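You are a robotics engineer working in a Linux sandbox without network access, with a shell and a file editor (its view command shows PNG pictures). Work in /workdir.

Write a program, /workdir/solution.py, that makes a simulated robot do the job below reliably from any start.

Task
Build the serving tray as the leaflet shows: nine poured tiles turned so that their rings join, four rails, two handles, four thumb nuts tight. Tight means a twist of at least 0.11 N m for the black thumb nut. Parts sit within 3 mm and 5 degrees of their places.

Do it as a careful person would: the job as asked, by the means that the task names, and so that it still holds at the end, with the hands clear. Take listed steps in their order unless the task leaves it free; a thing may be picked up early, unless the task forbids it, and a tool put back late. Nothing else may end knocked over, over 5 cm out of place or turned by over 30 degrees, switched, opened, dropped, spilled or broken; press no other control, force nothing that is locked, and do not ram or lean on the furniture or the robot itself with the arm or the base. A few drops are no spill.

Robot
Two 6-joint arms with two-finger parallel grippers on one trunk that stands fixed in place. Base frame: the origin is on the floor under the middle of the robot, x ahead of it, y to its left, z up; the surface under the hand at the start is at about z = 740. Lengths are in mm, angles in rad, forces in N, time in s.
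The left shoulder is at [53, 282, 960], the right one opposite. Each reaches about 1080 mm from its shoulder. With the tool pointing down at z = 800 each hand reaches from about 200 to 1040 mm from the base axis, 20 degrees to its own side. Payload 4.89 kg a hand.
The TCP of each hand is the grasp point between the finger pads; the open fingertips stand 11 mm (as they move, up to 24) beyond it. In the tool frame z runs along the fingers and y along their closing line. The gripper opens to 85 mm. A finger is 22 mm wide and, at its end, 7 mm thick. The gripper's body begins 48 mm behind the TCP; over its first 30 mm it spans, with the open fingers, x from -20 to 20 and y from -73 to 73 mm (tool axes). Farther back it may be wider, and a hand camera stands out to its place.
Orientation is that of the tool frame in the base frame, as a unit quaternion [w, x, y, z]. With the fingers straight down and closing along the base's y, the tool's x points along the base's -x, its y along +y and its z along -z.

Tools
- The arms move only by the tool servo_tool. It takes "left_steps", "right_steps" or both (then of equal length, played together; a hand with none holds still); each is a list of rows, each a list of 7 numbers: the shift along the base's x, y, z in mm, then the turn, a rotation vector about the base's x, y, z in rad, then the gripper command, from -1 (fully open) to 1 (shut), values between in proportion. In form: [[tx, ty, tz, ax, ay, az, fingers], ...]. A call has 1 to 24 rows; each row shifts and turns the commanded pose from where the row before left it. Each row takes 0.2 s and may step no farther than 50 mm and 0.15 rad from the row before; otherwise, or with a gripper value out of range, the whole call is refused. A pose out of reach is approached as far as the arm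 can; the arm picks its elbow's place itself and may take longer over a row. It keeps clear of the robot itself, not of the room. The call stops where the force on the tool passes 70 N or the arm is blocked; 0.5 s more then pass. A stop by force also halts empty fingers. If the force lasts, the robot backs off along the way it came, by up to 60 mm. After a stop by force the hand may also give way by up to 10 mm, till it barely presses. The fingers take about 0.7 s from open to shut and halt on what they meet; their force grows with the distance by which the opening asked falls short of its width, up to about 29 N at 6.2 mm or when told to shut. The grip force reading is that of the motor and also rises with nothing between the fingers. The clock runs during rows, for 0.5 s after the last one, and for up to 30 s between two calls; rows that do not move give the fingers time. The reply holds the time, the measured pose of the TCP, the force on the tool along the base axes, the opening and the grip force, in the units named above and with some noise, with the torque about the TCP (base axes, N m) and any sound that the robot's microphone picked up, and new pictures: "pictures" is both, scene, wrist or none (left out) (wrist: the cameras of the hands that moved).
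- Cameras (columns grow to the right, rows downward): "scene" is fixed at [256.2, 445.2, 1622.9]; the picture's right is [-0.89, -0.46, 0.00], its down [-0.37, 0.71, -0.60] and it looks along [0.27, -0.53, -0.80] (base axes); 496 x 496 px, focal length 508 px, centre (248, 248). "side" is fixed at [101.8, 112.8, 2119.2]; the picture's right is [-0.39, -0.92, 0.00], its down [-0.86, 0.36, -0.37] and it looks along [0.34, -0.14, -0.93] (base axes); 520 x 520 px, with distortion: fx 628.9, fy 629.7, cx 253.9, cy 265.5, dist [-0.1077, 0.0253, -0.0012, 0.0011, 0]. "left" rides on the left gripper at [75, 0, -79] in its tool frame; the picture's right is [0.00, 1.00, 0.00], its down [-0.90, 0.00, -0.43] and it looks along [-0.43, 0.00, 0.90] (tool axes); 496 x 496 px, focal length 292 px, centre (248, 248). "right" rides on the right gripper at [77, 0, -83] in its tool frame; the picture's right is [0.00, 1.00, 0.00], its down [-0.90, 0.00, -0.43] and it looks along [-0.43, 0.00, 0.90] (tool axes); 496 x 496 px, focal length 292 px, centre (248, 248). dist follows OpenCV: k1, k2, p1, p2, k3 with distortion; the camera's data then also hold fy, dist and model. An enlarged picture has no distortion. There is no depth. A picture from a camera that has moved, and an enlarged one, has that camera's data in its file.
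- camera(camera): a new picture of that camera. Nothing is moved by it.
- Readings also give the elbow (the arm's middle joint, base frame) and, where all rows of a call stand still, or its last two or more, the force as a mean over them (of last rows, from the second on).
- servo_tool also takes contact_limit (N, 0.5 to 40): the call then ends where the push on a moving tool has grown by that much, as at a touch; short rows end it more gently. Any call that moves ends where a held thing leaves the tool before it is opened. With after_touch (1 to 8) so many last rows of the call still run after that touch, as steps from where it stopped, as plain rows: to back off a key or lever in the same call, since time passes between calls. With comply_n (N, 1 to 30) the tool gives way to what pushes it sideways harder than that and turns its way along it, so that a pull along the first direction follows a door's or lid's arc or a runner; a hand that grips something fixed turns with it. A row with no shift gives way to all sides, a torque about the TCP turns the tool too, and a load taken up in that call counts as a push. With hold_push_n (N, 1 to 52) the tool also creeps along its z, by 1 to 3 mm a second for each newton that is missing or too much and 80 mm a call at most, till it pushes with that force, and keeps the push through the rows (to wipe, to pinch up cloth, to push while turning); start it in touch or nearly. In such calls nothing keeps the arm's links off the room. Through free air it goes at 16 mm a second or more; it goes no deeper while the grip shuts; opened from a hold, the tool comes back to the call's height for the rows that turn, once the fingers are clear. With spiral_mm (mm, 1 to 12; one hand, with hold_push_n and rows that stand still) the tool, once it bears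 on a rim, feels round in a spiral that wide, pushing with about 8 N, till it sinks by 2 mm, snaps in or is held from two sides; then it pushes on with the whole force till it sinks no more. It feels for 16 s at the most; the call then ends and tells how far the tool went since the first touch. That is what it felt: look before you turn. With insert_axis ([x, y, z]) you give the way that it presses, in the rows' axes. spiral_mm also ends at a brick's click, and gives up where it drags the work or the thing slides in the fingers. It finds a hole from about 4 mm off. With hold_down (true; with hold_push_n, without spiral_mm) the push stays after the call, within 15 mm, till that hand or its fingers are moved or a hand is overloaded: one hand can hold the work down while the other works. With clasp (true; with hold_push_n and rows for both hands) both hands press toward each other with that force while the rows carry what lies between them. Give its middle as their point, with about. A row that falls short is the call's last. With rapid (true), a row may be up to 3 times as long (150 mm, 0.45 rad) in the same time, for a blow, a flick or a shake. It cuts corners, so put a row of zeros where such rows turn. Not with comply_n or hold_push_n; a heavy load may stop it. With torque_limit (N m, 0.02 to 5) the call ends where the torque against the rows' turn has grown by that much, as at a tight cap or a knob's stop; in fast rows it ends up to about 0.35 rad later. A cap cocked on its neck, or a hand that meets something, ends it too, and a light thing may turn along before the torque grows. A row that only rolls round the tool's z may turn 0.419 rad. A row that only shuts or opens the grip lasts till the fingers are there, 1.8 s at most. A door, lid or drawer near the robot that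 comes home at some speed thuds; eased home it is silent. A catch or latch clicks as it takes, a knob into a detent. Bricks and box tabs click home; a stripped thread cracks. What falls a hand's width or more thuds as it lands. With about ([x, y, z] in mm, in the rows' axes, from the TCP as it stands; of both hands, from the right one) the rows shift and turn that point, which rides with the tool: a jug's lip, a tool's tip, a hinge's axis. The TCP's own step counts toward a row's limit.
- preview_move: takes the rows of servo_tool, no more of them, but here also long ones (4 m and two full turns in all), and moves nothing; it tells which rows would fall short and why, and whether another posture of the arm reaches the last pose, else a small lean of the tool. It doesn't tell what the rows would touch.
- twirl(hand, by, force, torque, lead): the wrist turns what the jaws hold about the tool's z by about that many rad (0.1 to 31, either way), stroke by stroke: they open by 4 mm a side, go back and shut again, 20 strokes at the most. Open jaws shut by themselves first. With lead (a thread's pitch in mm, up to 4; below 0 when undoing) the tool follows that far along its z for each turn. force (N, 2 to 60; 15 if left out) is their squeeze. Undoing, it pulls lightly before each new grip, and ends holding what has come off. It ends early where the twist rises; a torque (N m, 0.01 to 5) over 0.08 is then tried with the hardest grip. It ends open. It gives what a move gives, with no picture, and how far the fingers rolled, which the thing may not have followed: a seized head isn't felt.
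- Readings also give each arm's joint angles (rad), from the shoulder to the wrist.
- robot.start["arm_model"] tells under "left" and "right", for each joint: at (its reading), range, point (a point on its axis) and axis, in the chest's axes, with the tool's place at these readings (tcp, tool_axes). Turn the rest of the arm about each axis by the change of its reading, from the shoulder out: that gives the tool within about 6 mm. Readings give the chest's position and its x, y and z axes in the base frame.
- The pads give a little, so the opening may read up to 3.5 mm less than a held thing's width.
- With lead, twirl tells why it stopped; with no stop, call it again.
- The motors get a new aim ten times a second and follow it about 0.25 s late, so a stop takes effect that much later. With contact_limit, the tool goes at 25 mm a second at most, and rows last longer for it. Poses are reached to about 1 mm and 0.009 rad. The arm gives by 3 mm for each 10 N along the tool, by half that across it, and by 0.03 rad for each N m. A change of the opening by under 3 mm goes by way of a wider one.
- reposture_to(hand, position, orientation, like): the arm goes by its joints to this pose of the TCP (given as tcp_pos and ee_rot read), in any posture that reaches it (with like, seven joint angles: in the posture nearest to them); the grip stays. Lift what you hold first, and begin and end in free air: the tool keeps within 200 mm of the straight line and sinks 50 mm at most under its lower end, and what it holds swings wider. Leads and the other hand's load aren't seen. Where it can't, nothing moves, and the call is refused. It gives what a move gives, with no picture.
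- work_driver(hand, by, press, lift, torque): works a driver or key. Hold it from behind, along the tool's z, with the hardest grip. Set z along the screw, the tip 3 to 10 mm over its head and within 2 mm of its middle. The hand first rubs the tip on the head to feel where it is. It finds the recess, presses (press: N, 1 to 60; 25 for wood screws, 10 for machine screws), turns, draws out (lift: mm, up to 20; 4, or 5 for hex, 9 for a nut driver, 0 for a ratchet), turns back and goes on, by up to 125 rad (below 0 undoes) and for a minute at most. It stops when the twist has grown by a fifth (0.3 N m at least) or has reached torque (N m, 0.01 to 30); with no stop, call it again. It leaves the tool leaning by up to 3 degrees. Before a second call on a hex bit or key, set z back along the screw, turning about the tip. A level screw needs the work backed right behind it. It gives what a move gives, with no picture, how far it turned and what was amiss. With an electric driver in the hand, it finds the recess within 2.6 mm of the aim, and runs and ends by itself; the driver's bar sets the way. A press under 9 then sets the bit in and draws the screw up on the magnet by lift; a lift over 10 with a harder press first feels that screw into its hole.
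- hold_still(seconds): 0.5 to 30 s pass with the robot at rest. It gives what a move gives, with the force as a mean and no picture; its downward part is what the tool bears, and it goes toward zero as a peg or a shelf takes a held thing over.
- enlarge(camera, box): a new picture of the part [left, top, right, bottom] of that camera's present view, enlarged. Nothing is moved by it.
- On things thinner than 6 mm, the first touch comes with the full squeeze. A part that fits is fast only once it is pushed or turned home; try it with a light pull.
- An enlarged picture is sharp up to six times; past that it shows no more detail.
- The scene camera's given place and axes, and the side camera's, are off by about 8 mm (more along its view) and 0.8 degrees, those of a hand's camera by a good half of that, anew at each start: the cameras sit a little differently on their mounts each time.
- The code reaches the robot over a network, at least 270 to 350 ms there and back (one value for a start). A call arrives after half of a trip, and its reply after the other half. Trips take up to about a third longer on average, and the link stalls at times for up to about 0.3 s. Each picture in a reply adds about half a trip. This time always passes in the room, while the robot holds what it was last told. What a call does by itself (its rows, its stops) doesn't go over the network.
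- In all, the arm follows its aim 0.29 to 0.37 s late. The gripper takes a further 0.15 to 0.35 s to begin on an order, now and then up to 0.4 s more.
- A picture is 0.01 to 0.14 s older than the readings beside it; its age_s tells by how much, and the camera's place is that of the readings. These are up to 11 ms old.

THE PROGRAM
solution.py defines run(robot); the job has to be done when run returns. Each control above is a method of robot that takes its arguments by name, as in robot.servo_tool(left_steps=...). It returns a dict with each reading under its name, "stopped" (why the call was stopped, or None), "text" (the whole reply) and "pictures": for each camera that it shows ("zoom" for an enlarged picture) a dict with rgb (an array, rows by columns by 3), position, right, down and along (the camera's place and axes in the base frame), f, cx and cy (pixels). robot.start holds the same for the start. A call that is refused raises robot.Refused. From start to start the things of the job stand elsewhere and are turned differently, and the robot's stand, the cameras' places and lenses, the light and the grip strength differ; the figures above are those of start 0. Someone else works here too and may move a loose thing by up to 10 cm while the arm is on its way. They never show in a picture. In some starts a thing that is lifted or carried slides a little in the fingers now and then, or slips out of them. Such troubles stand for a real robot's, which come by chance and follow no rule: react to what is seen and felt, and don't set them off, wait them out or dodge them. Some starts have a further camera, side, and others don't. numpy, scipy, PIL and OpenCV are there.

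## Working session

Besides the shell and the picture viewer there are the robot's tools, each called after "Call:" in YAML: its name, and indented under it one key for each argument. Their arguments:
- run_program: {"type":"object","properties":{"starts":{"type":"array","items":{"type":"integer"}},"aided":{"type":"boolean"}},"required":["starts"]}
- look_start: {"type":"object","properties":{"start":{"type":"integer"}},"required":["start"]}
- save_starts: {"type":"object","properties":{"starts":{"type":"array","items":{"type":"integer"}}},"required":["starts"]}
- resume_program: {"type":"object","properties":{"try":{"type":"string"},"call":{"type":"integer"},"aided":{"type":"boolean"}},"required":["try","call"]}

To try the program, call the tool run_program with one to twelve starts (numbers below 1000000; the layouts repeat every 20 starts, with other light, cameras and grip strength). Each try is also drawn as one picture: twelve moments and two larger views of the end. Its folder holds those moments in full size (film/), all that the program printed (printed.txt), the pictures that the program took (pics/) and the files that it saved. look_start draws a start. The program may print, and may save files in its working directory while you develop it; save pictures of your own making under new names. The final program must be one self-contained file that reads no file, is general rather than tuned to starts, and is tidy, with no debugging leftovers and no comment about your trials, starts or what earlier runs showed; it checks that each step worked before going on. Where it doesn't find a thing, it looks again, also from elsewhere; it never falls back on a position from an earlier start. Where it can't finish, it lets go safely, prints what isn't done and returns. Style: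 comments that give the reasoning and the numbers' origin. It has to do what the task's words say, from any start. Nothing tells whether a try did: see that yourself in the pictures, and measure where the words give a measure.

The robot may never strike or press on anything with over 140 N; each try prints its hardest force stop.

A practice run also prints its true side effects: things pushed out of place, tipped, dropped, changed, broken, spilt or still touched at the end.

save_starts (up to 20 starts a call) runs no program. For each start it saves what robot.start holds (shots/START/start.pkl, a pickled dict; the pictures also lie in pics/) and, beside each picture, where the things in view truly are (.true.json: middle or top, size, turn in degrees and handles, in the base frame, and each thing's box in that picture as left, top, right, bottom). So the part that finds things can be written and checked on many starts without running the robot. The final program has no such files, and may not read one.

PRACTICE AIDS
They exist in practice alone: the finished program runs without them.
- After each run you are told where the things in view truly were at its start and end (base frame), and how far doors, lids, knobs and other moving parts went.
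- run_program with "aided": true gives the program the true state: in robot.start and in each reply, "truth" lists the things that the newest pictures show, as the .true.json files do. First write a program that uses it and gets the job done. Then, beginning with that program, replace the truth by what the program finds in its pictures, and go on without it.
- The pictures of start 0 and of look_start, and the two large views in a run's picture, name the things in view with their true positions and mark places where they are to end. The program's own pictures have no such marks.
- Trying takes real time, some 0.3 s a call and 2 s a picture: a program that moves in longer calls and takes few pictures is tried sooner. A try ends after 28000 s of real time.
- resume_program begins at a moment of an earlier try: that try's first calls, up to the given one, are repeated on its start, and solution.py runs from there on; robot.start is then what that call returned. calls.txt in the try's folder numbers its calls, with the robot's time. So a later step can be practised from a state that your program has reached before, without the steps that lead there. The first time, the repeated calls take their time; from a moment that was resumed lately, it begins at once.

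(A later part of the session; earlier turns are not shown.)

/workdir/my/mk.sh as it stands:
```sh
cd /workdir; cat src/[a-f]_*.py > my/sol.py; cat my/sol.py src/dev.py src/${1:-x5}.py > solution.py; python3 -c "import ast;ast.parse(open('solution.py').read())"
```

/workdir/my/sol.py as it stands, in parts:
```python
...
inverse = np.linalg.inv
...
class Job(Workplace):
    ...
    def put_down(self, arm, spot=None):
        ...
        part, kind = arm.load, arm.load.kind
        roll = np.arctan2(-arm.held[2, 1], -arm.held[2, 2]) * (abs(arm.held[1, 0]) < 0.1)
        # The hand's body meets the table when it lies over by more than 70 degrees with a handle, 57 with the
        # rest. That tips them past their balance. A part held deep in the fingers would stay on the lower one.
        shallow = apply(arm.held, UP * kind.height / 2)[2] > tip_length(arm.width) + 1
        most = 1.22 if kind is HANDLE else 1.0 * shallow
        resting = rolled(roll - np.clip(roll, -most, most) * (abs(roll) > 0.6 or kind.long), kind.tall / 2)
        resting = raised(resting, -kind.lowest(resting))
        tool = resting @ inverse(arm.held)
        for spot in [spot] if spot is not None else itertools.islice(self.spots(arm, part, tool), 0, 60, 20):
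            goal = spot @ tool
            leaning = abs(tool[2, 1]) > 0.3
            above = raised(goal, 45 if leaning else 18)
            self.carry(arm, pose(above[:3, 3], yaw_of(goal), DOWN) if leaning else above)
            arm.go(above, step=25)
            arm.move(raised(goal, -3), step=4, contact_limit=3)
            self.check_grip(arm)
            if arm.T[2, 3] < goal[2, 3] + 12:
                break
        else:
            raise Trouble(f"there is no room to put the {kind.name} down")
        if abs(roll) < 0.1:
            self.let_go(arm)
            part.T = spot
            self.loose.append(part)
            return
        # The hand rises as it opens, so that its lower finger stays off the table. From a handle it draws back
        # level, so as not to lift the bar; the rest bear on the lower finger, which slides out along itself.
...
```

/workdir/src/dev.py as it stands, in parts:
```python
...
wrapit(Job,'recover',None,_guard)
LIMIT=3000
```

```bash
cd /workdir && awk -F'[[ ]' '($2>=504 && $2<=536)||($2>=585&&$2<=622)' runs/034_start323/dev.txt | cut -c1-200; python3 my/show.py 4 400 034_start323:505-622
```

```text
[505 1148s]     rim look_at_studs stud [-0.7  0.3  0. ] [-0. -0. -0.] g0.73 
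[507 1151s]     rim look_at_studs stud [-0.4  0.2  0. ] [-0. -0.  0.] g0.69 
[507 1151s] PICK handle left [743. 225. 740.] yaw -81 tilt 0 lean 0.0 tips 14 open 26 room 24.6
[509 1156s]     rim pick handle [ 0.3 -0.4  0. ] [ 0.  -0.   0.1] g1.00 like 0.88
[509 1156s]     rim pick handle [ 1.4 -0.4 -0. ] [ 0.  -0.   0.1] g0.79 like 0.85
[509 1156s]     rim pick handle [-1.  -0.4  0. ] [ 0.  -0.   0.1] g0.78 like 0.82
[511 1162s]     move close_on free off [0.9 0.6 0.2] F [-0.06  0.02 -0.31] M [ 0.03 -0.03  0.02] w 25.8
[512 1164s]     picked w 9.7 [-0.37  0.   38.32]
[512 1164s]   line_up [ 0. 91. 18.] yaw 0 h 15.5
[514 1169s]     rim check_hold handle [ 0.2 -0.5  0.4] [ 3.   0.1 -0. ] g0.49 
[514 1169s]     rim check_hold handle [-3.7 -0.5  1.3] [ 2.5  1.7 -0. ] g0.57 
[514 1169s] ** Setback: the handle sits askew in the fingers.
[514 1169s]   RECOVER
[515 1172s]     move free_hand free off [-0.  -0.4 -0.1] F [ 0.09  0.4  -0.92] M [-0.01  0.02 -0.04] w 10.0
[515 1172s]   PUT_DOWN
[518 1179s]     move put_down STOP ow 3 (left hand): the force on the tool changed by as much as w off [ 0.9 -0.2 20. ] F [0.6 0.3 1.2] M [-0.02 -0.03  0.01] w 10.0
[521 1186s]     move put_down STOP ow 3 (left hand): the force on the tool changed by as much as w off [-0.4  0.7 19.9] F [0.6 0.4 0.7] M [ 0.   -0.04  0.04] w 10.0
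[524 1192s]     move put_down STOP ow 3 (left hand): the force on the tool changed by as much as w off [-0.2 -0.  19.8] F [0.3 0.1 0. ] M [-0.03  0.   -0.01] w 10.0
[524 1192s] ** Setback: there is no room to put the handle down.
[524 1192s]   RECOVER
[525 1195s]     move free_hand free off [0.  0.8 0.6] F [-0.03 -0.09 -0.65] M [ 0.    0.   -0.01] w 10.0
[525 1195s]   PUT_DOWN
[528 1201s]     move put_down STOP ow 3 (left hand): the force on the tool changed by as much as w off [-0.1 -0.5 19.7] F [-0.5  0.3  1. ] M [-0.06 -0.06  0.02] w 10.0
[531 1208s]     move put_down STOP ow 3 (left hand): the force on the tool changed by as much as w off [ 0.8 -0.3 19.7] F [-0.5  0.6  0.8] M [-0.02  0.05  0.02] w 10.0
[534 1215s]     move put_down STOP ow 3 (left hand): the force on the tool changed by as much as w off [-0.8  1.  19.5] F [-0.5 -0.2  0.2] M [ 0.03 -0.04 -0.03] w 10.0
[534 1215s] ** Setback: there is no room to put the handle down.
[534 1215s]   RECOVER
[535 1217s]     move free_hand free off [-0.7 -1.   1.1] F [-0.12  0.34 -0.4 ] M [ 0.    0.01 -0.02] w 10.0
[535 1217s]   PUT_DOWN
[585 1331s]     move free_hand free off [ 0.6 -0.9  0.4] F [ 0.56 -0.08 -0.43] M [-0.02  0.02  0.01] w 10.0
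[585 1331s]   PUT_DOWN
[588 1338s]     move put_down STOP ow 4 (left hand): the force on the tool changed by as much as w off [ 0.2 -0.2 17.1] F [-0.3 -0.1  0.6] M [-0.03 -0.05  0.03] w 10.0
[591 1345s]     move put_down STOP ow 4 (left hand): the force on the tool changed by as much as w off [-0.5 -0.3 16.7] F [0.9 0.  0.6] M [-0.01 -0.02  0.04] w 10.0
[594 1352s]     move put_down STOP ow 4 (left hand): the force on the tool changed by as much as w off [ 0.9  0.5 16.6] F [0.  0.4 1. ] M [ 0.04  0.04 -0.01] w 10.0
[594 1352s] ** Setback: there is no room to put the handle down.
[594 1352s]   RECOVER
[595 1354s]     move free_hand free off [-0.6  0.   0.4] F [-0.19  0.21 -0.8 ] M [0.03 0.03 0.06] w 10.0
[595 1354s]   PUT_DOWN
[598 1362s]     move put_down STOP ow 5 (left hand): the force on the tool changed by as much as w off [-1.3  0.1 13.2] F [-0.5 -0.6  0.3] M [-0.07 -0.04 -0.04] w 9.6
[602 1370s]     climb look_at_base base [-0.  0.  0.] [ 0. -0. -0.] 0.88
[602 1370s]     rim look_at_base tray [-0.6  0.2  0. ] [-0.  -0.   0.1] g0.99 
[605 1381s]     climb look_at_base base [ 0. -0.  0.] [-0. -0.  0.] 0.87
[605 1381s]     rim look_at_base tray [-0.3 -0.1  0. ] [ 0.  -0.  -0.1] g1.00 
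[607 1384s]     rim look_at_studs stud [ 0.3 -0.1 -0. ] [ 0. -0.  0.] g0.67 
[609 1388s]     rim look_at_studs stud [ 0.3 -0.3  0. ] [ 0. -0.  0.] g0.75 
[609 1388s] PICK handle right [757. -75. 740.] yaw 92 tilt 0 lean 0.0 tips 14 open 26 room 13.9
[611 1394s]     rim pick handle [-0.1  0.  -0. ] [-0.   0.   0.2] g1.00 like 0.83
[611 1394s]     rim pick handle [ 1.1  0.  -0. ] [-0.   0.   0.2] g0.78 like 0.80
[611 1394s]     rim pick handle [-1.4  0.1 -0. ] [-0.   0.   0.2] g0.81 like 0.77
[613 1400s]     move close_on free off [ 0.9  1.2 -0.7] F [-0.05  0.14  0.12] M [ 0.    0.01 -0.01] w 25.4
[614 1402s]     picked w 9.5 [ 1.24  0.   37.42]
[614 1402s]   line_up [  0. -91.  18.] yaw 0 h 15.5
[616 1407s]     rim check_hold handle [-0.1  0.1  0.2] [-0.6  0.1  0. ] g0.84 
[616 1407s]     rim check_hold handle [-0.5  0.1 -0.1] [-0.7  0.5  0. ] g0.83 
[618 1411s]     settled 0.41 calls 1
[619 1413s]     move slip_on free off [ 0.1 -0.2 -0.3] F [ 0.25 -0.14 -0.63] M [ 0.01 -0.02 -0.01] w 9.5
[620 1416s]     move slip_on free off [-0.6  0.6  1.3] F [0.51 0.14 0.93] M [0.01 0.02 0.  ] w 9.5
[620 1416s]     down True -0.2 calls 0
```

View /workdir/my/o.png

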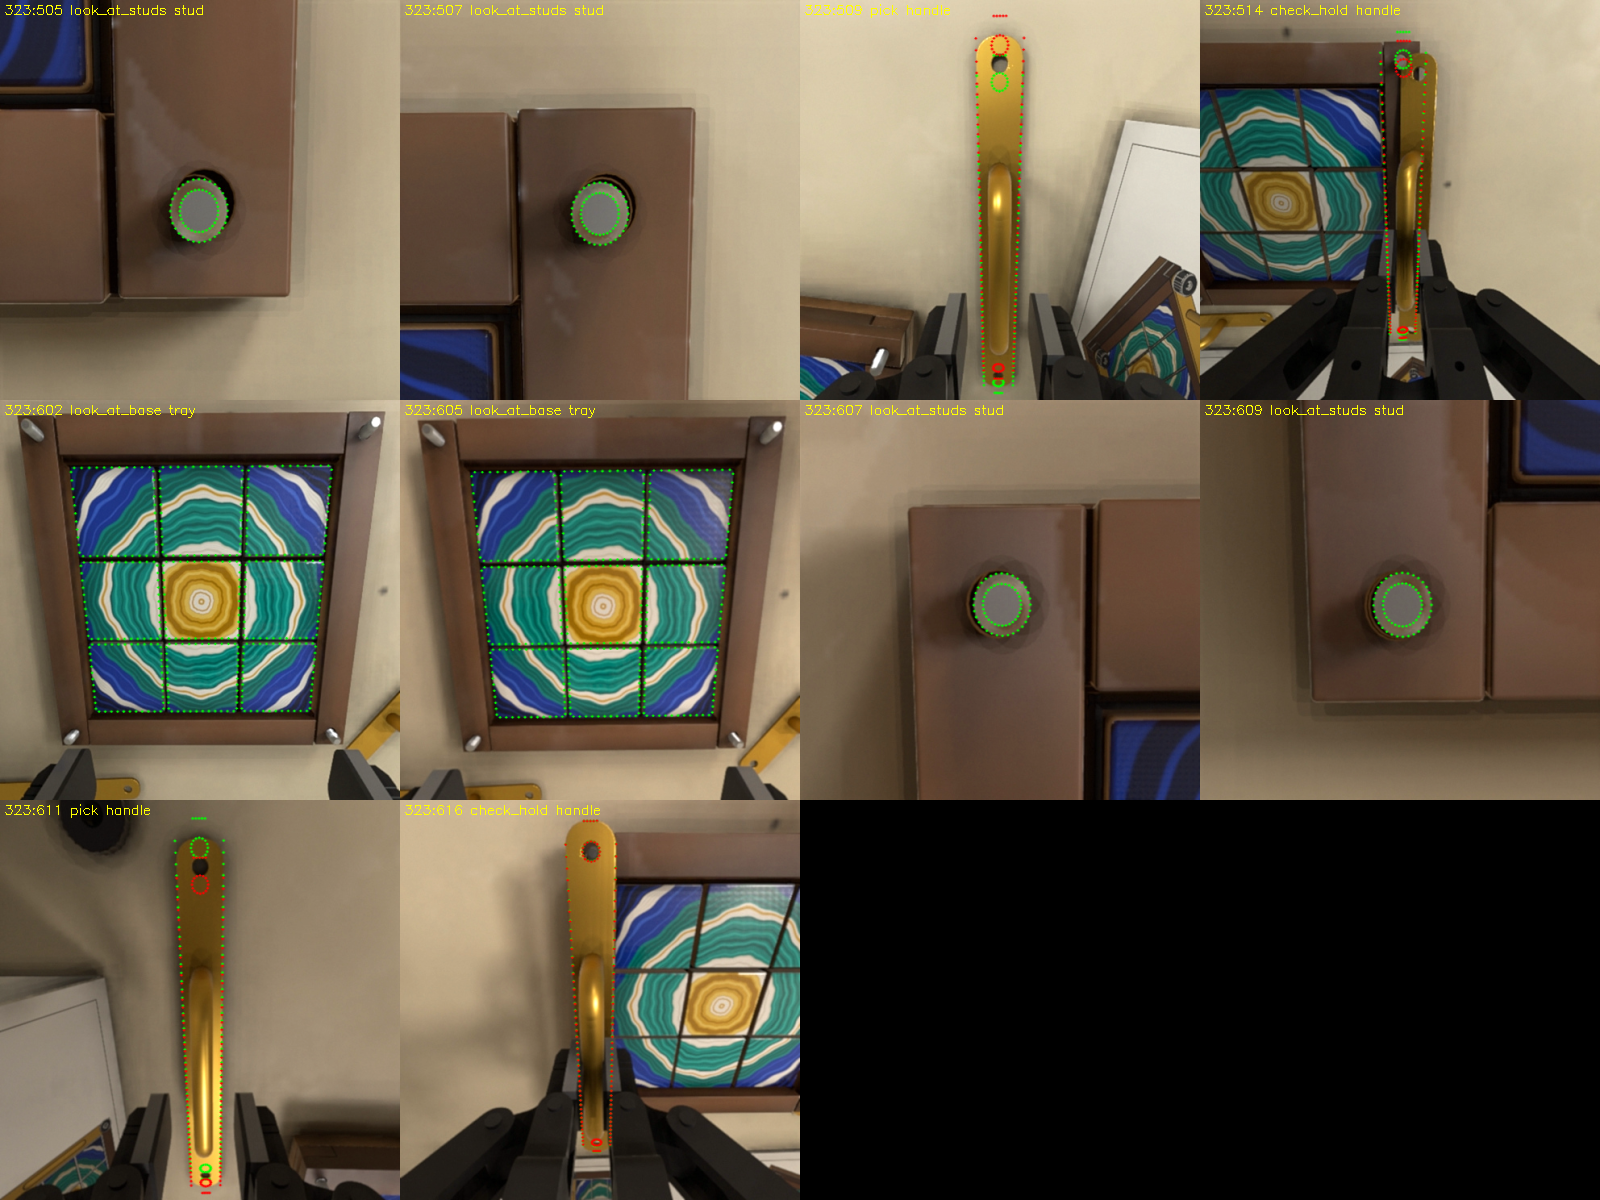

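```bash
cd /workdir && python3 - <<'E'
import sys; sys.path.insert(0,'/workdir/my'); from ed import *
sub("""        tool = resting @ inverse(arm.held)
        for spot in""","""        tool, before = resting @ inverse(arm.held), 0.0
        for spot in""")
sub("""            if arm.T[2, 3] < goal[2, 3] + 12:
                break
""","""            # An early touch means a thing in the way, unless it is the same at two places: then the load has slid.
            early = arm.T[2, 3] - goal[2, 3]
            if early < 12 or abs(early - before) < 3:
                break
            before = early
""")
E
sh my/mk.sh x10; cp my/sol.py my/sol_034.py; sed -i 's/^KEYS=.*/KEYS=(18,15,12,10,8,6,5,3,1)/' src/x10.py; sed -i 's/^LIMIT=3000/LIMIT=3400/' src/dev.py; sh my/mk.sh x10
```

```text
(no output)
```

Call:
run_program:
  starts: [324,325,326,327,328,329,330,331]

```text
start 324: the program ran to its end; ended at 2490 s after 821 calls; force stops 0; side effects: none; picture: runs/035_start324/film.png
truly, at the start (base frame, mm): 
truly, at the end (base frame, mm): studded base middle [653.0, -1.0, 762.0], turned -86.0 degrees; gold tile middle [654.0, -1.0, 757.0], turned 94.0 degrees; teal tile middle [650.0, 52.0, 757.0], turned 4.0 degrees; teal tile middle [657.0, -54.0, 757.0], turned -176.0 degrees; teal tile middle [601.0, -5.0, 757.0], turned 94.0 degrees; teal tile middle [706.0, 2.0, 757.0], turned -86.0 degrees; blue tile middle [710.0, -50.0, 757.0], turned -86.0 degrees; blue tile middle [598.0, 49.0, 757.0], turned 94.0 degrees; blue tile middle [604.0, -57.0, 757.0], turned -176.0 degrees; blue tile middle [703.0, 55.0, 757.0], turned 4.0 degrees; walnut rail middle [562.0, -7.0, 761.0], turned 93.0 degrees; walnut rail middle [744.0, 5.0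, 761.0], turned -86.0 degrees; walnut rail middle [659.0, -93.0, 761.0], turned -176.0 degrees; walnut rail middle [647.0, 90.0, 761.0], turned -176.0 degrees; gold handle middle [648.0, 90.0, 788.0], turned 4.0 degrees; gold handle middle [658.0, -93.0, 788.0], turned -176.0 degrees
left to do: 0 | [778] injected.

start 325: the program ran to its end; ended at 2227 s after 933 calls; force stops 0; side effects: none; picture: runs/035_start325/film.png
truly, at the start (base frame, mm): 
truly, at the end (base frame, mm): studded base middle [710.0, 34.0, 762.0], turned -92.0 degrees; gold tile middle [710.0, 33.0, 757.0], turned -2.0 degrees; teal tile middle [763.0, 31.0, 757.0], turned -92.0 degrees; teal tile middle [708.0, -20.0, 757.0], turned 177.0 degrees; teal tile middle [713.0, 87.0, 757.0], turned -2.0 degrees; teal tile middle [658.0, 36.0, 757.0], turned 88.0 degrees; blue tile middle [655.0, -17.0, 757.0], turned 177.0 degrees; blue tile middle [659.0, 88.0, 757.0], turned 88.0 degrees; blue tile middle [765.0, 84.0, 757.0], turned -3.0 degrees; blue tile middle [761.0, -22.0, 757.0], turned -92.0 degrees; walnut rail middle [801.0, 30.0, 761.0], turned 88.0 degrees; walnut rail middle [619.0, 38.0, 761.0], turned 87.0 degrees; walnut rail middle [706.0, -57.0, 761.0], turned 178.0 degrees; walnut rail middle [714.0, 125.0, 761.0], turned 178.0 degrees; gold handle middle [862.0, 157.0, 758.0], turned 91.0 degrees; gold handle middle [747.0, -107.0, 761.0], turned 37.0 degrees
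left to do: 6 | [929] fingers met something beside handle.

start 326: the program ran to its end; ended at 2893 s after 1009 calls; force stops 0; side effects: none; picture: runs/035_start326/film.png
truly, at the start (base frame, mm): 
truly, at the end (base frame, mm): studded base middle [562.0, 45.0, 762.0], turned 87.0 degrees; gold tile middle [562.0, 44.0, 757.0], turned -93.0 degrees; teal tile middle [558.0, -8.0, 757.0], turned 177.0 degrees; teal tile middle [565.0, 97.0, 757.0], turned -3.0 degrees; teal tile middle [615.0, 41.0, 757.0], turned -93.0 degrees; teal tile middle [509.0, 48.0, 757.0], turned 86.0 degrees; blue tile middle [618.0, 94.0, 757.0], turned -3.0 degrees; blue tile middle [512.0, 100.0, 757.0], turned 87.0 degrees; blue tile middle [612.0, -12.0, 757.0], turned -93.0 degrees; blue tile middle [506.0, -5.0, 757.0], turned 177.0 degrees; walnut rail middle [653.0, 39.0, 761.0], turned 87.0 degrees; walnut rail middle [470.0, 50.0, 761.0], turned 87.0 degrees; walnut rail middle [557.0, -47.0, 761.0], turned -3.0 degrees; walnut rail middle [568.0, 136.0, 761.0], turned 177.0 degrees; gold handle middle [568.0, 136.0, 788.0], turned -3.0 degrees; gold handle middle [557.0, -46.0, 788.0], turned -3.0 degrees
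left to do: 0 | [969] injected.

start 327: the program ran to its end; ended at 2545 s after 872 calls; force stops 0; side effects: none; picture: runs/035_start327/film.png
truly, at the start (base frame, mm): 
truly, at the end (base frame, mm): studded base middle [585.0, 22.0, 762.0], turned -90.0 degrees; gold tile middle [586.0, 22.0, 757.0], turned 90.0 degrees; teal tile middle [532.0, 22.0, 757.0], turned 89.0 degrees; teal tile middle [585.0, -31.0, 757.0], turned 180.0 degrees; teal tile middle [639.0, 22.0, 757.0], turned -91.0 degrees; teal tile middle [586.0, 75.0, 757.0], turned 0.0 degrees; blue tile middle [639.0, 75.0, 757.0], turned 0.0 degrees; blue tile middle [533.0, 75.0, 757.0], turned 90.0 degrees; blue tile middle [532.0, -31.0, 757.0], turned 179.0 degrees; blue tile middle [638.0, -32.0, 757.0], turned -90.0 degrees; walnut rail middle [494.0, 23.0, 761.0], turned -90.0 degrees; walnut rail middle [677.0, 22.0, 761.0], turned -91.0 degrees; walnut rail middle [584.0, -69.0, 761.0], turned 179.0 degrees; walnut rail middle [586.0, 113.0, 761.0], turned 180.0 degrees; gold handle middle [586.0, 113.0, 789.0], turned 180.0 degrees; gold handle middle [585.0, -69.0, 788.0], turned 0.0 degrees
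left to do: 1 | [868] a stud does not show where it should.

start 328: the program ran to its end; ended at 596 s after 293 calls; force stops 0; side effects: none; picture: runs/035_start328/film.png
truly, at the start (base frame, mm): 
truly, at the end (base frame, mm): 
left to do: 18 | [289] base is not to be found.

start 329: the program ran to its end; ended at 2281 s after 952 calls; force stops 0; side effects: none; picture: runs/035_start329/film.png
truly, at the start (base frame, mm): 
truly, at the end (base frame, mm): 
left to do: 15 | [948] edge tile moved.

start 330: the program ran to its end; ended at 2705 s after 977 calls; force stops 0; side effects: none; picture: runs/035_start330/film.png
truly, at the start (base frame, mm): 
truly, at the end (base frame, mm): studded base middle [556.0, 139.0, 762.0], turned -81.0 degrees; gold tile middle [556.0, 138.0, 757.0], turned 99.0 degrees; teal tile middle [504.0, 130.0, 757.0], turned 99.0 degrees; teal tile middle [565.0, 86.0, 757.0], turned -171.0 degrees; teal tile middle [609.0, 147.0, 757.0], turned -81.0 degrees; teal tile middle [548.0, 191.0, 757.0], turned 9.0 degrees; blue tile middle [496.0, 182.0, 757.0], turned 99.0 degrees; blue tile middle [600.0, 199.0, 757.0], turned 9.0 degrees; blue tile middle [617.0, 95.0, 757.0], turned -81.0 degrees; blue tile middle [513.0, 77.0, 757.0], turned -171.0 degrees; walnut rail middle [466.0, 124.0, 761.0], turned 99.0 degrees; walnut rail middle [645.0, 153.0, 761.0], turned 99.0 degrees; walnut rail middle [541.0, 229.0, 761.0], turned -171.0 degrees; walnut rail middle [570.0, 49.0, 761.0], turned 9.0 degrees; gold handle middle [542.0, 228.0, 788.0], turned 9.0 degrees; gold handle middle [570.0, 48.0, 789.0], turned -171.0 degrees
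left to do: 1 | [973] a stud does not show where it should.

start 331: the program ran to its end; ended at 1655 s after 722 calls; force stops 0; side effects: none; picture: runs/035_start331/film.png
truly, at the start (base frame, mm): 
truly, at the end (base frame, mm): studded base middle [655.0, -76.0, 762.0], turned -88.0 degrees; gold tile middle [656.0, -76.0, 757.0], turned -178.0 degrees; teal tile middle [708.0, -74.0, 757.0], turned -88.0 degrees; teal tile middle [653.0, -23.0, 757.0], turned 3.0 degrees; teal tile middle [603.0, -78.0, 757.0], turned 92.0 degrees; teal tile middle [658.0, -129.0, 757.0], turned -178.0 degrees; blue tile middle [710.0, -127.0, 757.0], turned -88.0 degrees; blue tile middle [706.0, -21.0, 757.0], turned 2.0 degrees; blue tile middle [604.0, -131.0, 757.0], turned -177.0 degrees; blue tile middle [600.0, -25.0, 757.0], turned 92.0 degrees; walnut rail middle [563.0, -80.0, 761.0], turned 92.0 degrees; walnut rail middle [747.0, -72.0, 761.0], turned 92.0 degrees; walnut rail middle [583.0, 178.0, 750.0], turned -125.0 degrees; walnut rail middle [652.0, 15.0, 761.0], turned -178.0 degrees; gold handle middle [811.0, 66.0, 758.0], turned 84.0 degrees; gold handle middle [811.0, -167.0, 758.0], turned 82.0 degrees
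left to do: 7 | [718] lower rail moved.
```

```bash
cd /workdir; ls; ls runs | tail -12; wc -l src/*.py my/sol.py; cat my/mk.sh; cat my/ev.sh
```

```text
my
pics
runs
shots
solution.py
src
src_017
start0
034_start320
034_start321
034_start322
034_start323
035_start324
035_start325
035_start326
035_start327
035_start328
035_start329
035_start330
035_start331
   342 src/a_core.py
   455 src/b_parts.py
   126 src/c_table.py
   366 src/d_job.py
    96 src/dev.py
   624 src/e_job.py
    39 src/x1.py
    27 src/x10.py
    36 src/x11.py
    21 src/x12.py
    17 src/x13.py
    41 src/x2.py
    24 src/x3.py
    22 src/x4.py
     1 src/x5.py
    27 src/x6.py
    35 src/x7.py
     8 src/x8.py
    17 src/x9.py
  1913 my/sol.py
  4237 total
cd /workdir; cat src/[a-f]_*.py > my/sol.py; cat my/sol.py src/dev.py src/${1:-x5}.py > solution.py; python3 -c "import ast;ast.parse(open('solution.py').read())"
grep -E "INJECT|Setback|examined|SET_RIGHT|DRAG|PUT_DOWN|MAKE_WAY|SLIDE|TIGHTEN|move (set_right)" /workdir/runs/$1/dev.txt | grep -v "injected" | sed -E 's/ [0-9]+s\]/]/; s/\*\* Setback://; s/\(stopped in row.*\)//; s/  +/ /g' | cut -c1-${2:-120}
```

```bash
cd /workdir; cat src/d_job.py
```

```text
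# ---------------------------------------------------------------- the workplace

AROUND = [pose(yaw=i * QUARTER) for i in range(4)]

# The leaflet's steps: each part and its place, seen from the middle of the base's upper face.
STEPS = ([(MIDDLE, pose())]
         + [(EDGE, R @ pose([PITCH, 0, 0])) for R in AROUND]
         + [(CORNER, R @ pose([PITCH, PITCH, 0])) for R in AROUND]
         + [(LOW_RAIL, pose([s * STUD, 0, 0], QUARTER)) for s in (1, -1)]
         + [(HIGH_RAIL, pose([0, s * STUD, 0])) for s in (-1, 1)]
         + [(HANDLE, pose([0, s * STUD, 18])) for s in (-1, 1)]
         + [(NUT, R @ pose([STUD, STUD, 21])) for R in AROUND])


def spread(kind, along, across, height, roll, pitch, yaw):
    """How far a part may be off; the turns are given as the way (mm) that its edges go."""
    return np.array([along, across, height, roll / kind.half[1], pitch / kind.half[0], yaw / kind.half[0]])


def alike(kind):
    return RAILS if kind in RAILS else (kind,)


def best_face(views, kind, starts, leeway, reach):
    """Fits the rims that such a part may show from above. Returns the best: (pose, share, sort, whether upturned)."""
    # Only a nut's top has a countersink round the bore, and only that way up does it take the thread.
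    faces = [(sort, sort.rim()) for sort in alike(kind)] + [(NUT, NUT_UNDERSIDE)] * (kind is NUT)
    fits = [(*fit_rim(views, T, rim, leeway, reach), sort, rim is NUT_UNDERSIDE) for sort, rim in faces for T in starts]
    if kind is NUT:
        # Any round hole or stud makes half of a nut's rim.
        fits = [fit for fit in fits if any(shares(v, evidence(v, NUT, []), NUT, fit[0])[0] > 0.5 for v in views)]
    return max(fits, key=lambda fit: fit[1], default=(None, 0.0, kind, False))


def box_gaps(points, T, half, height):
    """How far each point is beside, and how far above, a box that stands on T."""
    local = apply(inverse(T), points)
    return np.linalg.norm(np.maximum(np.abs(local[:, :2]) - half, 0), axis=1), local[:, 2] - height


class Workplace:
    """What is known of the table, the tray and the loose parts, and how the arms get about among them."""

    def __init__(self, robot):
        self.robot = robot
        self.arms = (Arm(robot, "left"), Arm(robot, "right"))
        self.base = self.table = self.active = None
        self.prepared = False
        self.tray, self.loose, self.todo = Tray(), [], list(STEPS)

    # ---- moving about

    @property
    def level(self):
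        """The height at which an empty hand travels: its fingertips are some 100 mm above the table."""
        return (TABLE if self.table is None else self.table.z) + 120

    def park(self, arm):
        arm.set_opening(85)
        self.travel(arm, pose([420, arm.side * 470, 960], axes=DOWN))

    def use(self, arm):
        """Only one arm is over the work at a time."""
        if self.active not in (None, arm):
            self.park(self.active)
        self.active = arm

    def known(self, *but):
        """All the parts whose poses are known."""
        placed = [Part(kind, self.base @ slot) for kind, slot in self.tray.done]
        return [part for part in (Part(self.tray, self.base), *placed, *self.loose) if part not in but]

    def obstacles(self, *but):
        """Boxes (pose, half sizes, height) for the loose parts and for the tray as far as it is built."""
        boxes = [(self.base @ R @ pose([STUD, STUD, 0]), (3, 3), STUD_TIP) for R in AROUND]
        for part in self.known(*but):
            boxes.append((part.T, part.kind.half, part.kind.height))
            boxes += [(part.T, (50, 5), HANDLE.tall)] * (part.kind is HANDLE)
        return boxes

    def route(self, arm, goal, level):
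        """Up to the level and across, round the front of the leaflets if they are in the way."""
        ends = [at_height(T, max(T[2, 3], level)) for T in (arm.aim, goal)]
        # A pose given twice makes the arm pause there; it would cut the corner otherwise.
        if self.table is None or self.table.foot is None:
            return [ends[0], *ends]
        points = arm.points()
        gaps = [self.table.gap_to_tall(apply(between(*ends, t), points)) for t in np.linspace(0, 1, 25)]
        if min(gaps) > min(15, gaps[0] - 1, gaps[-1] - 1):
            return [ends[0], *ends]
        return [ends[0], ends[0], *[pose([min(0, self.table.foot - 120 - T[0, 3]), 0, 0]) @ T for T in ends], ends[1]]

    def travel(self, arm, goal):
        """Moves the empty hand. A viewpoint need not be reached exactly, as the picture tells where it was taken."""
        arm.go(*self.route(arm, goal, self.level), goal, within=100)

    def is_safe(self, arm, T):
        return arm.reaches(T) and self.table.gap_to_tall(apply(T, hand_points(85))) > 15

    def face(self, point, distance, pitch=0.15, roll=0.0):
        """Brings a hand camera to face the point, leaning back from the leaflets as needed. Returns its arm or None."""
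        for arm in sorted(self.arms, key=lambda a: a is not self.active):
            for less in (0, 0.15, 0.3, 0.45, 0.6):
                T = arm.facing(point, distance, pitch=pitch - less, roll=roll)
                if self.is_safe(arm, T):
                    self.use(arm)
                    self.travel(arm, T)
                    return arm
        return None

    # ---- getting to know the place

    def find_base(self, arm, near):
        """Coarse pose of the base. A find counts only in the middle of the picture, where all of it shows."""
        # A camera that is not yet calibrated may misjudge the distance by 20 mm; the likeness bears 8.
        levels = near[2, 3] + np.array([0] if self.prepared else [0, 14, -14])
        for shift in ((0, 0), (70, 0), (-90, 0), (0, 150), (0, -150)):
            frame = pose([*shift, 0]) @ near
            for _ in range(3):
                self.travel(arm, arm.facing(frame[:3, 3], 380, pitch=0.1, row=-0.35))
                view = arm.look_around()
                found = without_doubles(part for z in levels
                                        for part in find_parts(view, at_height(frame, z), 300, [self.tray], 0.3))
                if not found:
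                    break
                way, frame = np.linalg.norm((found[0].T - frame)[:2, 3]), found[0].T
                if way < 25 and found[0].score > 0.45:
                    return frame
        raise Trouble("the base is not to be found")

    def calibrate(self, arm):
        """Finds how the camera really sits on the hand, from nine views of the base's ribs, far and near."""
        self.use(arm)
        base = pose([640, 0, TABLE + BOARD]) if self.base is None else self.base
        for attempt in range(3):
            if attempt or self.base is None:
                base = self.find_base(arm, base)
            views = []
            for yaw, pitch, roll, distance, column in (
                    (0, 0, 0, 260, -0.42), (-60, 25, 0, 230, 0), (0, 5, 20, 240, 0),
                    (0, 0, 0, 260, 0.42), (60, -15, 0, 250, 0), (30, 25, -15, 220, 0)):
                angles = np.radians([yaw * arm.side, pitch, roll * arm.side])
                self.travel(arm, arm.facing(base[:3, 3], distance, *angles, column=column * arm.side))
                views.append(arm.look(corners(base, 88, 88)))
                if len(views) == 1:
                    base = fit_ribs(views, base, (18, 8, 4), height=True)[0]
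            base, mount, good = fit_ribs(views, base, (16, 8, 4), height=True, mount=arm.mount)
            if good < 8:
                continue
            for yaw in (1.2, 0, -1.2):
                arm.go(pose(base[:3, 3] + 65 * UP, yaw * arm.side, DOWN) @ pose([-25, 0, 0]))
                views.append(arm.look_around())
            base, mount, good = fit_ribs(views, base, (4, 4), height=True, mount=mount)
            if good >= 6:
                self.base, arm.mount = base, mount
                return
        raise Trouble(f"the {arm.name} camera could not be calibrated")

    def sweep(self, arm, shift=0):
        """Yields views of this arm's half of the table from 390 mm above it, front to back, and their middles."""
        # The work is spread over 700 mm from the table's left edge, and the base stands near the middle of that.
        left = self.base[1, 3] + 370 if self.table.left is None else self.table.left
        y = left - (115 if arm.side > 0 else 585) - shift
        poses = {x: arm.over(np.array([x, y, self.table.z]), 390) for x in range(310 + shift, 950)}
        x, last = min(poses), max(x for x in poses if x < 500 or arm.reaches(poses[x]))
        while True:
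            self.use(arm)
            arm.set_opening(85)
            self.travel(arm, poses[x])
            yield arm.look_around(), pose([x + 80, y, self.table.z])
            last = last if self.table.foot is None else min(last, int(self.table.foot) - 25)
            if x > last - 20:
                break
            x = min(x + 118, last)
        if self.table.foot is not None:
            # Upright, the hand may not reach far enough to see the strip along the wall.
            far = pose([self.table.foot + Table.WALL - 60, y, self.table.z])
            if self.face(far[:3, 3], 400, pitch=-0.15) is arm:
                yield arm.look_around(), far

    def prepare(self):
        """Calibrates both hand cameras, maps the table and takes stock of the parts."""
        self.table, self.loose, found = None, [], []
        self.park(self.arms[1])
        for arm in self.arms:
            self.calibrate(arm)
            self.table = self.table or Table(self.base[2, 3] - BOARD)
            for i, (view, frame) in enumerate(self.sweep(arm)):
                if i == 0:
                    # Most of what lies in front of the base is bare table, whose tone is the camera's white.
                    front = plane_points(pose([-150, 0, -BOARD]) @ self.base, 100, 200, 4)
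                    shift = np.nanmedian(view.sample(front, view.tones), axis=(0, 1))
                    arm.table_tone, view.tones = arm.table_tone + shift, view.tones - shift
                self.table.add(view)
                found += find_parts(view, frame, 350, least=0.62)
                if frame[0, 3] > 700:
                    self.table.find_foot(self.base[0, 3] + self.tray.half[0])
        if self.table.foot is None:
            raise Trouble("the leaflet, which the arms must keep clear of, is not to be found")
        self.take_stock(found)
        self.prepared = True

    def take_stock(self, found):
        found = [p for p in without_doubles(found) if not self.tray.covers(apply(inverse(self.base), p.T[:3, 3]))]
        self.table.claim(Part(self.tray, self.base))
        for part in found:
            if self.table.holds(part.T[:3, 3]) and self.lacks(part.kind):
                self.loose.append(part)
        self.table.claim(*self.loose)

    def lacks(self, kind):
        return sum(k in alike(kind) for k, _ in self.todo) > sum(p.kind in alike(kind) for p in self.loose)

    # ---- keeping track

    def look_at_base(self, tray):
        """Measures where the base is now, given what is on it: it slides easily. Returns the picture."""
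        for _ in range(3):
            arm = self.face(self.base[:3, 3], 240)
            if arm is None:
                break
            view = arm.look(corners(self.base, 112, 112, 10))
            score, base = climb([view], tray, self.base, first=4.0, last=1.0)
            if score > 0.4 and np.linalg.norm((base - self.base)[:2, 3]) < 15:
                if len(tray.cells) < 9:
                    base, _, good = fit_ribs([view], base, (5, 4), tray.cells)
                    if good >= 3:
                        self.base = base
                        return view
                if tray.cells:
                    base, good = fit_rim([view], base, tray.rim(), spread(tray, 1, 1, 0.01, 0.01, 0.01, 1), 2.0)
                    if good > 0.5:
                        self.base = base
                        return view
            self.base = self.find_base(arm, self.base)
        raise Trouble("the base cannot be measured")

    def look_at_studs(self, arm, slot, places):
        """Corrects the base's pose by the studs at these places along the slot, each seen from straight above."""
        pairs = []
        for place in places:
            tip = at_height(self.base @ slot @ pose([place, 0, 0]), self.base[2, 3] + STUD_TIP)
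            poses = [arm.over(tip[:3, 3], 160, yaw) for yaw in (0, 0.8, -0.8, 1.6, -1.6, 2.4, -2.4)]
            self.travel(arm, next((T for T in poses if self.is_safe(arm, T)), poses[0]))
            seen, good = fit_rim([arm.look(corners(tip, 12, 12))], tip, STUD_RIM, np.r_[1, 1, [1e-4] * 4], 2.0)
            if good < 0.5:
                raise Trouble("a stud does not show where it should")
            pairs.append((tip[:3, 3], seen[:3, 3]))
        expected, seen = np.swapaxes(pairs, 0, 1)
        spin = np.subtract(*(np.arctan2(*(p[-1] - p[0])[1::-1]) for p in (seen, expected)))
        self.base = pose(seen.mean(0), spin) @ pose(-expected.mean(0)) @ self.base

    def examine(self, part):
        """Measures a part that may lie anyhow, from three sides. Returns whether it is there."""
        kind, guess, views = part.kind, part.T, []
        frame = pose(part.grip_line()[:3, 3], np.arctan2(guess[1, 0], guess[0, 0]))
        for pitch, roll in ((0.15, -0.3), (0.15, 0.3), (-0.25, 0.0)):
            arm = self.face(frame[:3, 3], 270 if kind.long else 200, pitch, roll)
            views += [arm.look_around(corners(frame, *(kind.half + 30)))] if arm else []
        views = [view for view in views if not self.table.hides(view.eye, frame[None, :3, 3])[0]] or views
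        if not views:
            return False
        if kind.cell:
            score, part.T = climb(views, kind, part.T, range(6), 6.0)
            shows = score > 0.4
        else:
            signs = [evidence(view, kind, self.known(part)) for view in views]
            if kind is NUT:
                # Other people's black things would draw the outline onto themselves.
                signs = [image * ~self.table.covered(view) for view, image in zip(views, signs)]
            part.T = fit_body(views, signs, kind, part.T)
            pro, contra, spill = np.mean([shares(view, image, kind, part.T) for view, image in zip(views, signs)], 0)
            # A nut's knurled flank is lighter than its faces.
            shows = pro > max(0.1, 1.5 * contra, 1.5 * spill) and contra < (0.4 if kind is NUT else 0.25)
            if part.T[2, 2] < 0 and kind is not HANDLE:
                part.flip()
            if kind is NUT:
                part.T = part.T @ pose(yaw=np.arctan2(-part.T[2, 0], part.T[2, 1]))
        # An outline tells little about the tilt of a nut, or of a rail seen against wood: they are also tried upright.
        starts = [part.T] * bool(shows and (kind.cell or tilt_of(part.T) < 0.5))
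        if kind in (NUT, *RAILS):
            upright = pose(part.grip_line()[:3, 3]) if kind is NUT else part.grip_line()
            starts += [guess] + [upright @ pose(-UP * kind.height / 2)] * bool(shows)
        T, good, sort, part.upturned = best_face(views, kind, starts, spread(kind, 2, 2, 2, 1.5, 2, 2), 4.0)
        rim_shows = good > (0.8 if kind in RAILS else 0.5 if kind is NUT else 0.6)
        if rim_shows:
            part.T, part.kind = T, sort
        # Nothing lies inside the tray or the table: such a find is an edge of something else.
        inside = plane_points(part.T @ pose(kind.tall / 2 * UP), *([0.8, 0.4] * kind.half), 4).reshape(-1, 3)
        gaps = [box_gaps(inside, p.T, p.kind.half, p.kind.height) for p in self.known(*self.loose)]
        sunk = inside[:, 2].min() < self.table.z or any(((b == 0) & (a < 0)).mean() > 0.2 for b, a in gaps)
        middle = inside.mean(0, keepdims=True)
        self.rest_on_table(part)
        if sunk or middle[0, 2] > self.table.z + 80:
            return False
        # Other people's things may have a part's colour and size, but not its rim.
        return self.table.holds(middle)[0] if rim_shows else shows and not kind.cell and self.table.is_open(middle)[0]

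    def rest_on_table(self, part):
        """If the part lies on the table but for the error of measuring, makes that exact."""
        kind, T = part.kind, part.T
        roll = roll_of(T)
        side = np.sign(roll) * TOPPLED if kind is HANDLE and abs(roll) > 1 else roll - wrap(roll, QUARTER)
        middle = pose(UP * kind.tall / 2)
        flat = pose((T @ middle)[:3, 3], np.arctan2(T[1, 0], T[0, 0])) @ rolled(side) @ inverse(middle)
        flat = raised(flat, self.table.z - kind.lowest(flat))
        # The outline of a rail or nut tells the height of its middle line well, but not its roll.
        half = kind.half * [1, bool(kind.cell or kind is HANDLE)]
        if np.abs(corners(T @ middle, *half) - corners(flat @ middle, *half))[:, 2].max() < 3.5:
            part.T = flat

    def is_on_table(self, part):
        return abs(part.kind.lowest(part.T) - self.table.z) + abs(part.T[2, 0]) < 1e-6

    def is_stray(self, part):
        """Whether the part lies on something, or has fallen over."""
        return not self.is_on_table(part) or tilt_of(part.T) > 1e-3

    def views_round(self, point):
        """Yields views of the table and their middles: first round the point, then all over."""
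        for shift in (0, 90, -110):
            frame = pose([min(point[0] + shift, self.table.foot), point[1], self.table.z])
            arm = self.face(frame[:3, 3], 350)
            if arm:
                yield arm.look_around(), frame
        for arm in sorted(self.arms, key=lambda a: -a.side * point[1]):
            yield from self.sweep(arm, 55)

    def suspects(self, view, frame, kind):
        """Yields lists of what may be missing parts: clear finds of any kind, then less clear ones of this kind."""
        def share(part):
            return shares(view, evidence(view, part.kind, self.known()), part.kind, part.T)[0]

        yield [p for p in find_parts(view, frame, 300) if self.lacks(p.kind) and (p.kind.cell or share(p) > 0.3)]
        # A rail that has dropped onto its studs hardly shows against the base, nor a tile that glares in its cell.
        places = [Part(sort, self.base @ slot) for sort, slot in self.todo if sort is kind]
        if kind.cell:
            # On the tray a tile has no table round it. Pieces of other tiles resemble it, but less than themselves.
            tiles = [Part(p.kind, p.T, likeness(view, p.kind, p.T, 0.0)[0]) for p in self.known() if p.kind.cell]
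            yield without_doubles(tiles + find_parts(view, raised(frame, BOARD), 300, [kind], 0.6, 0.0))
            yield [p for p in places if shares(view, evidence(view, LOW_RAIL, []), kind, p.T)[1] > 0.5]
            yield without_doubles(tiles + find_parts(view, frame, 300, [kind], 0.4))
        else:
            yield find_patches(view, evidence(view, kind, self.known()), kind, frame, 300, self.table.is_open)
            yield places if kind in RAILS else []

    def search(self, kind, point):
        """Looks for a part that has been moved or has fallen, beginning round the point."""
        tried = []

        def is_new(part, *more):
            return self.table.holds(part.T[:3, 3]) and not any(part.is_same(other) for other in (*self.known(), *more))

        for view, frame in self.views_round(point):
            self.loose = [p for p in self.loose if not is_gone(view, p)]
            for group in self.suspects(view, frame, kind):
                for part in itertools.islice((p for p in group if is_new(p, *tried)), 3):
                    tried.append(Part(part.kind, part.T))
                    if self.examine(part) and is_new(part):
                        self.loose.append(part)
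                        self.table.claim(*[part] * (not self.is_stray(part)))
                    if not self.lacks(kind):
                        return
        raise Trouble(f"no {kind.name} is to be found")
```

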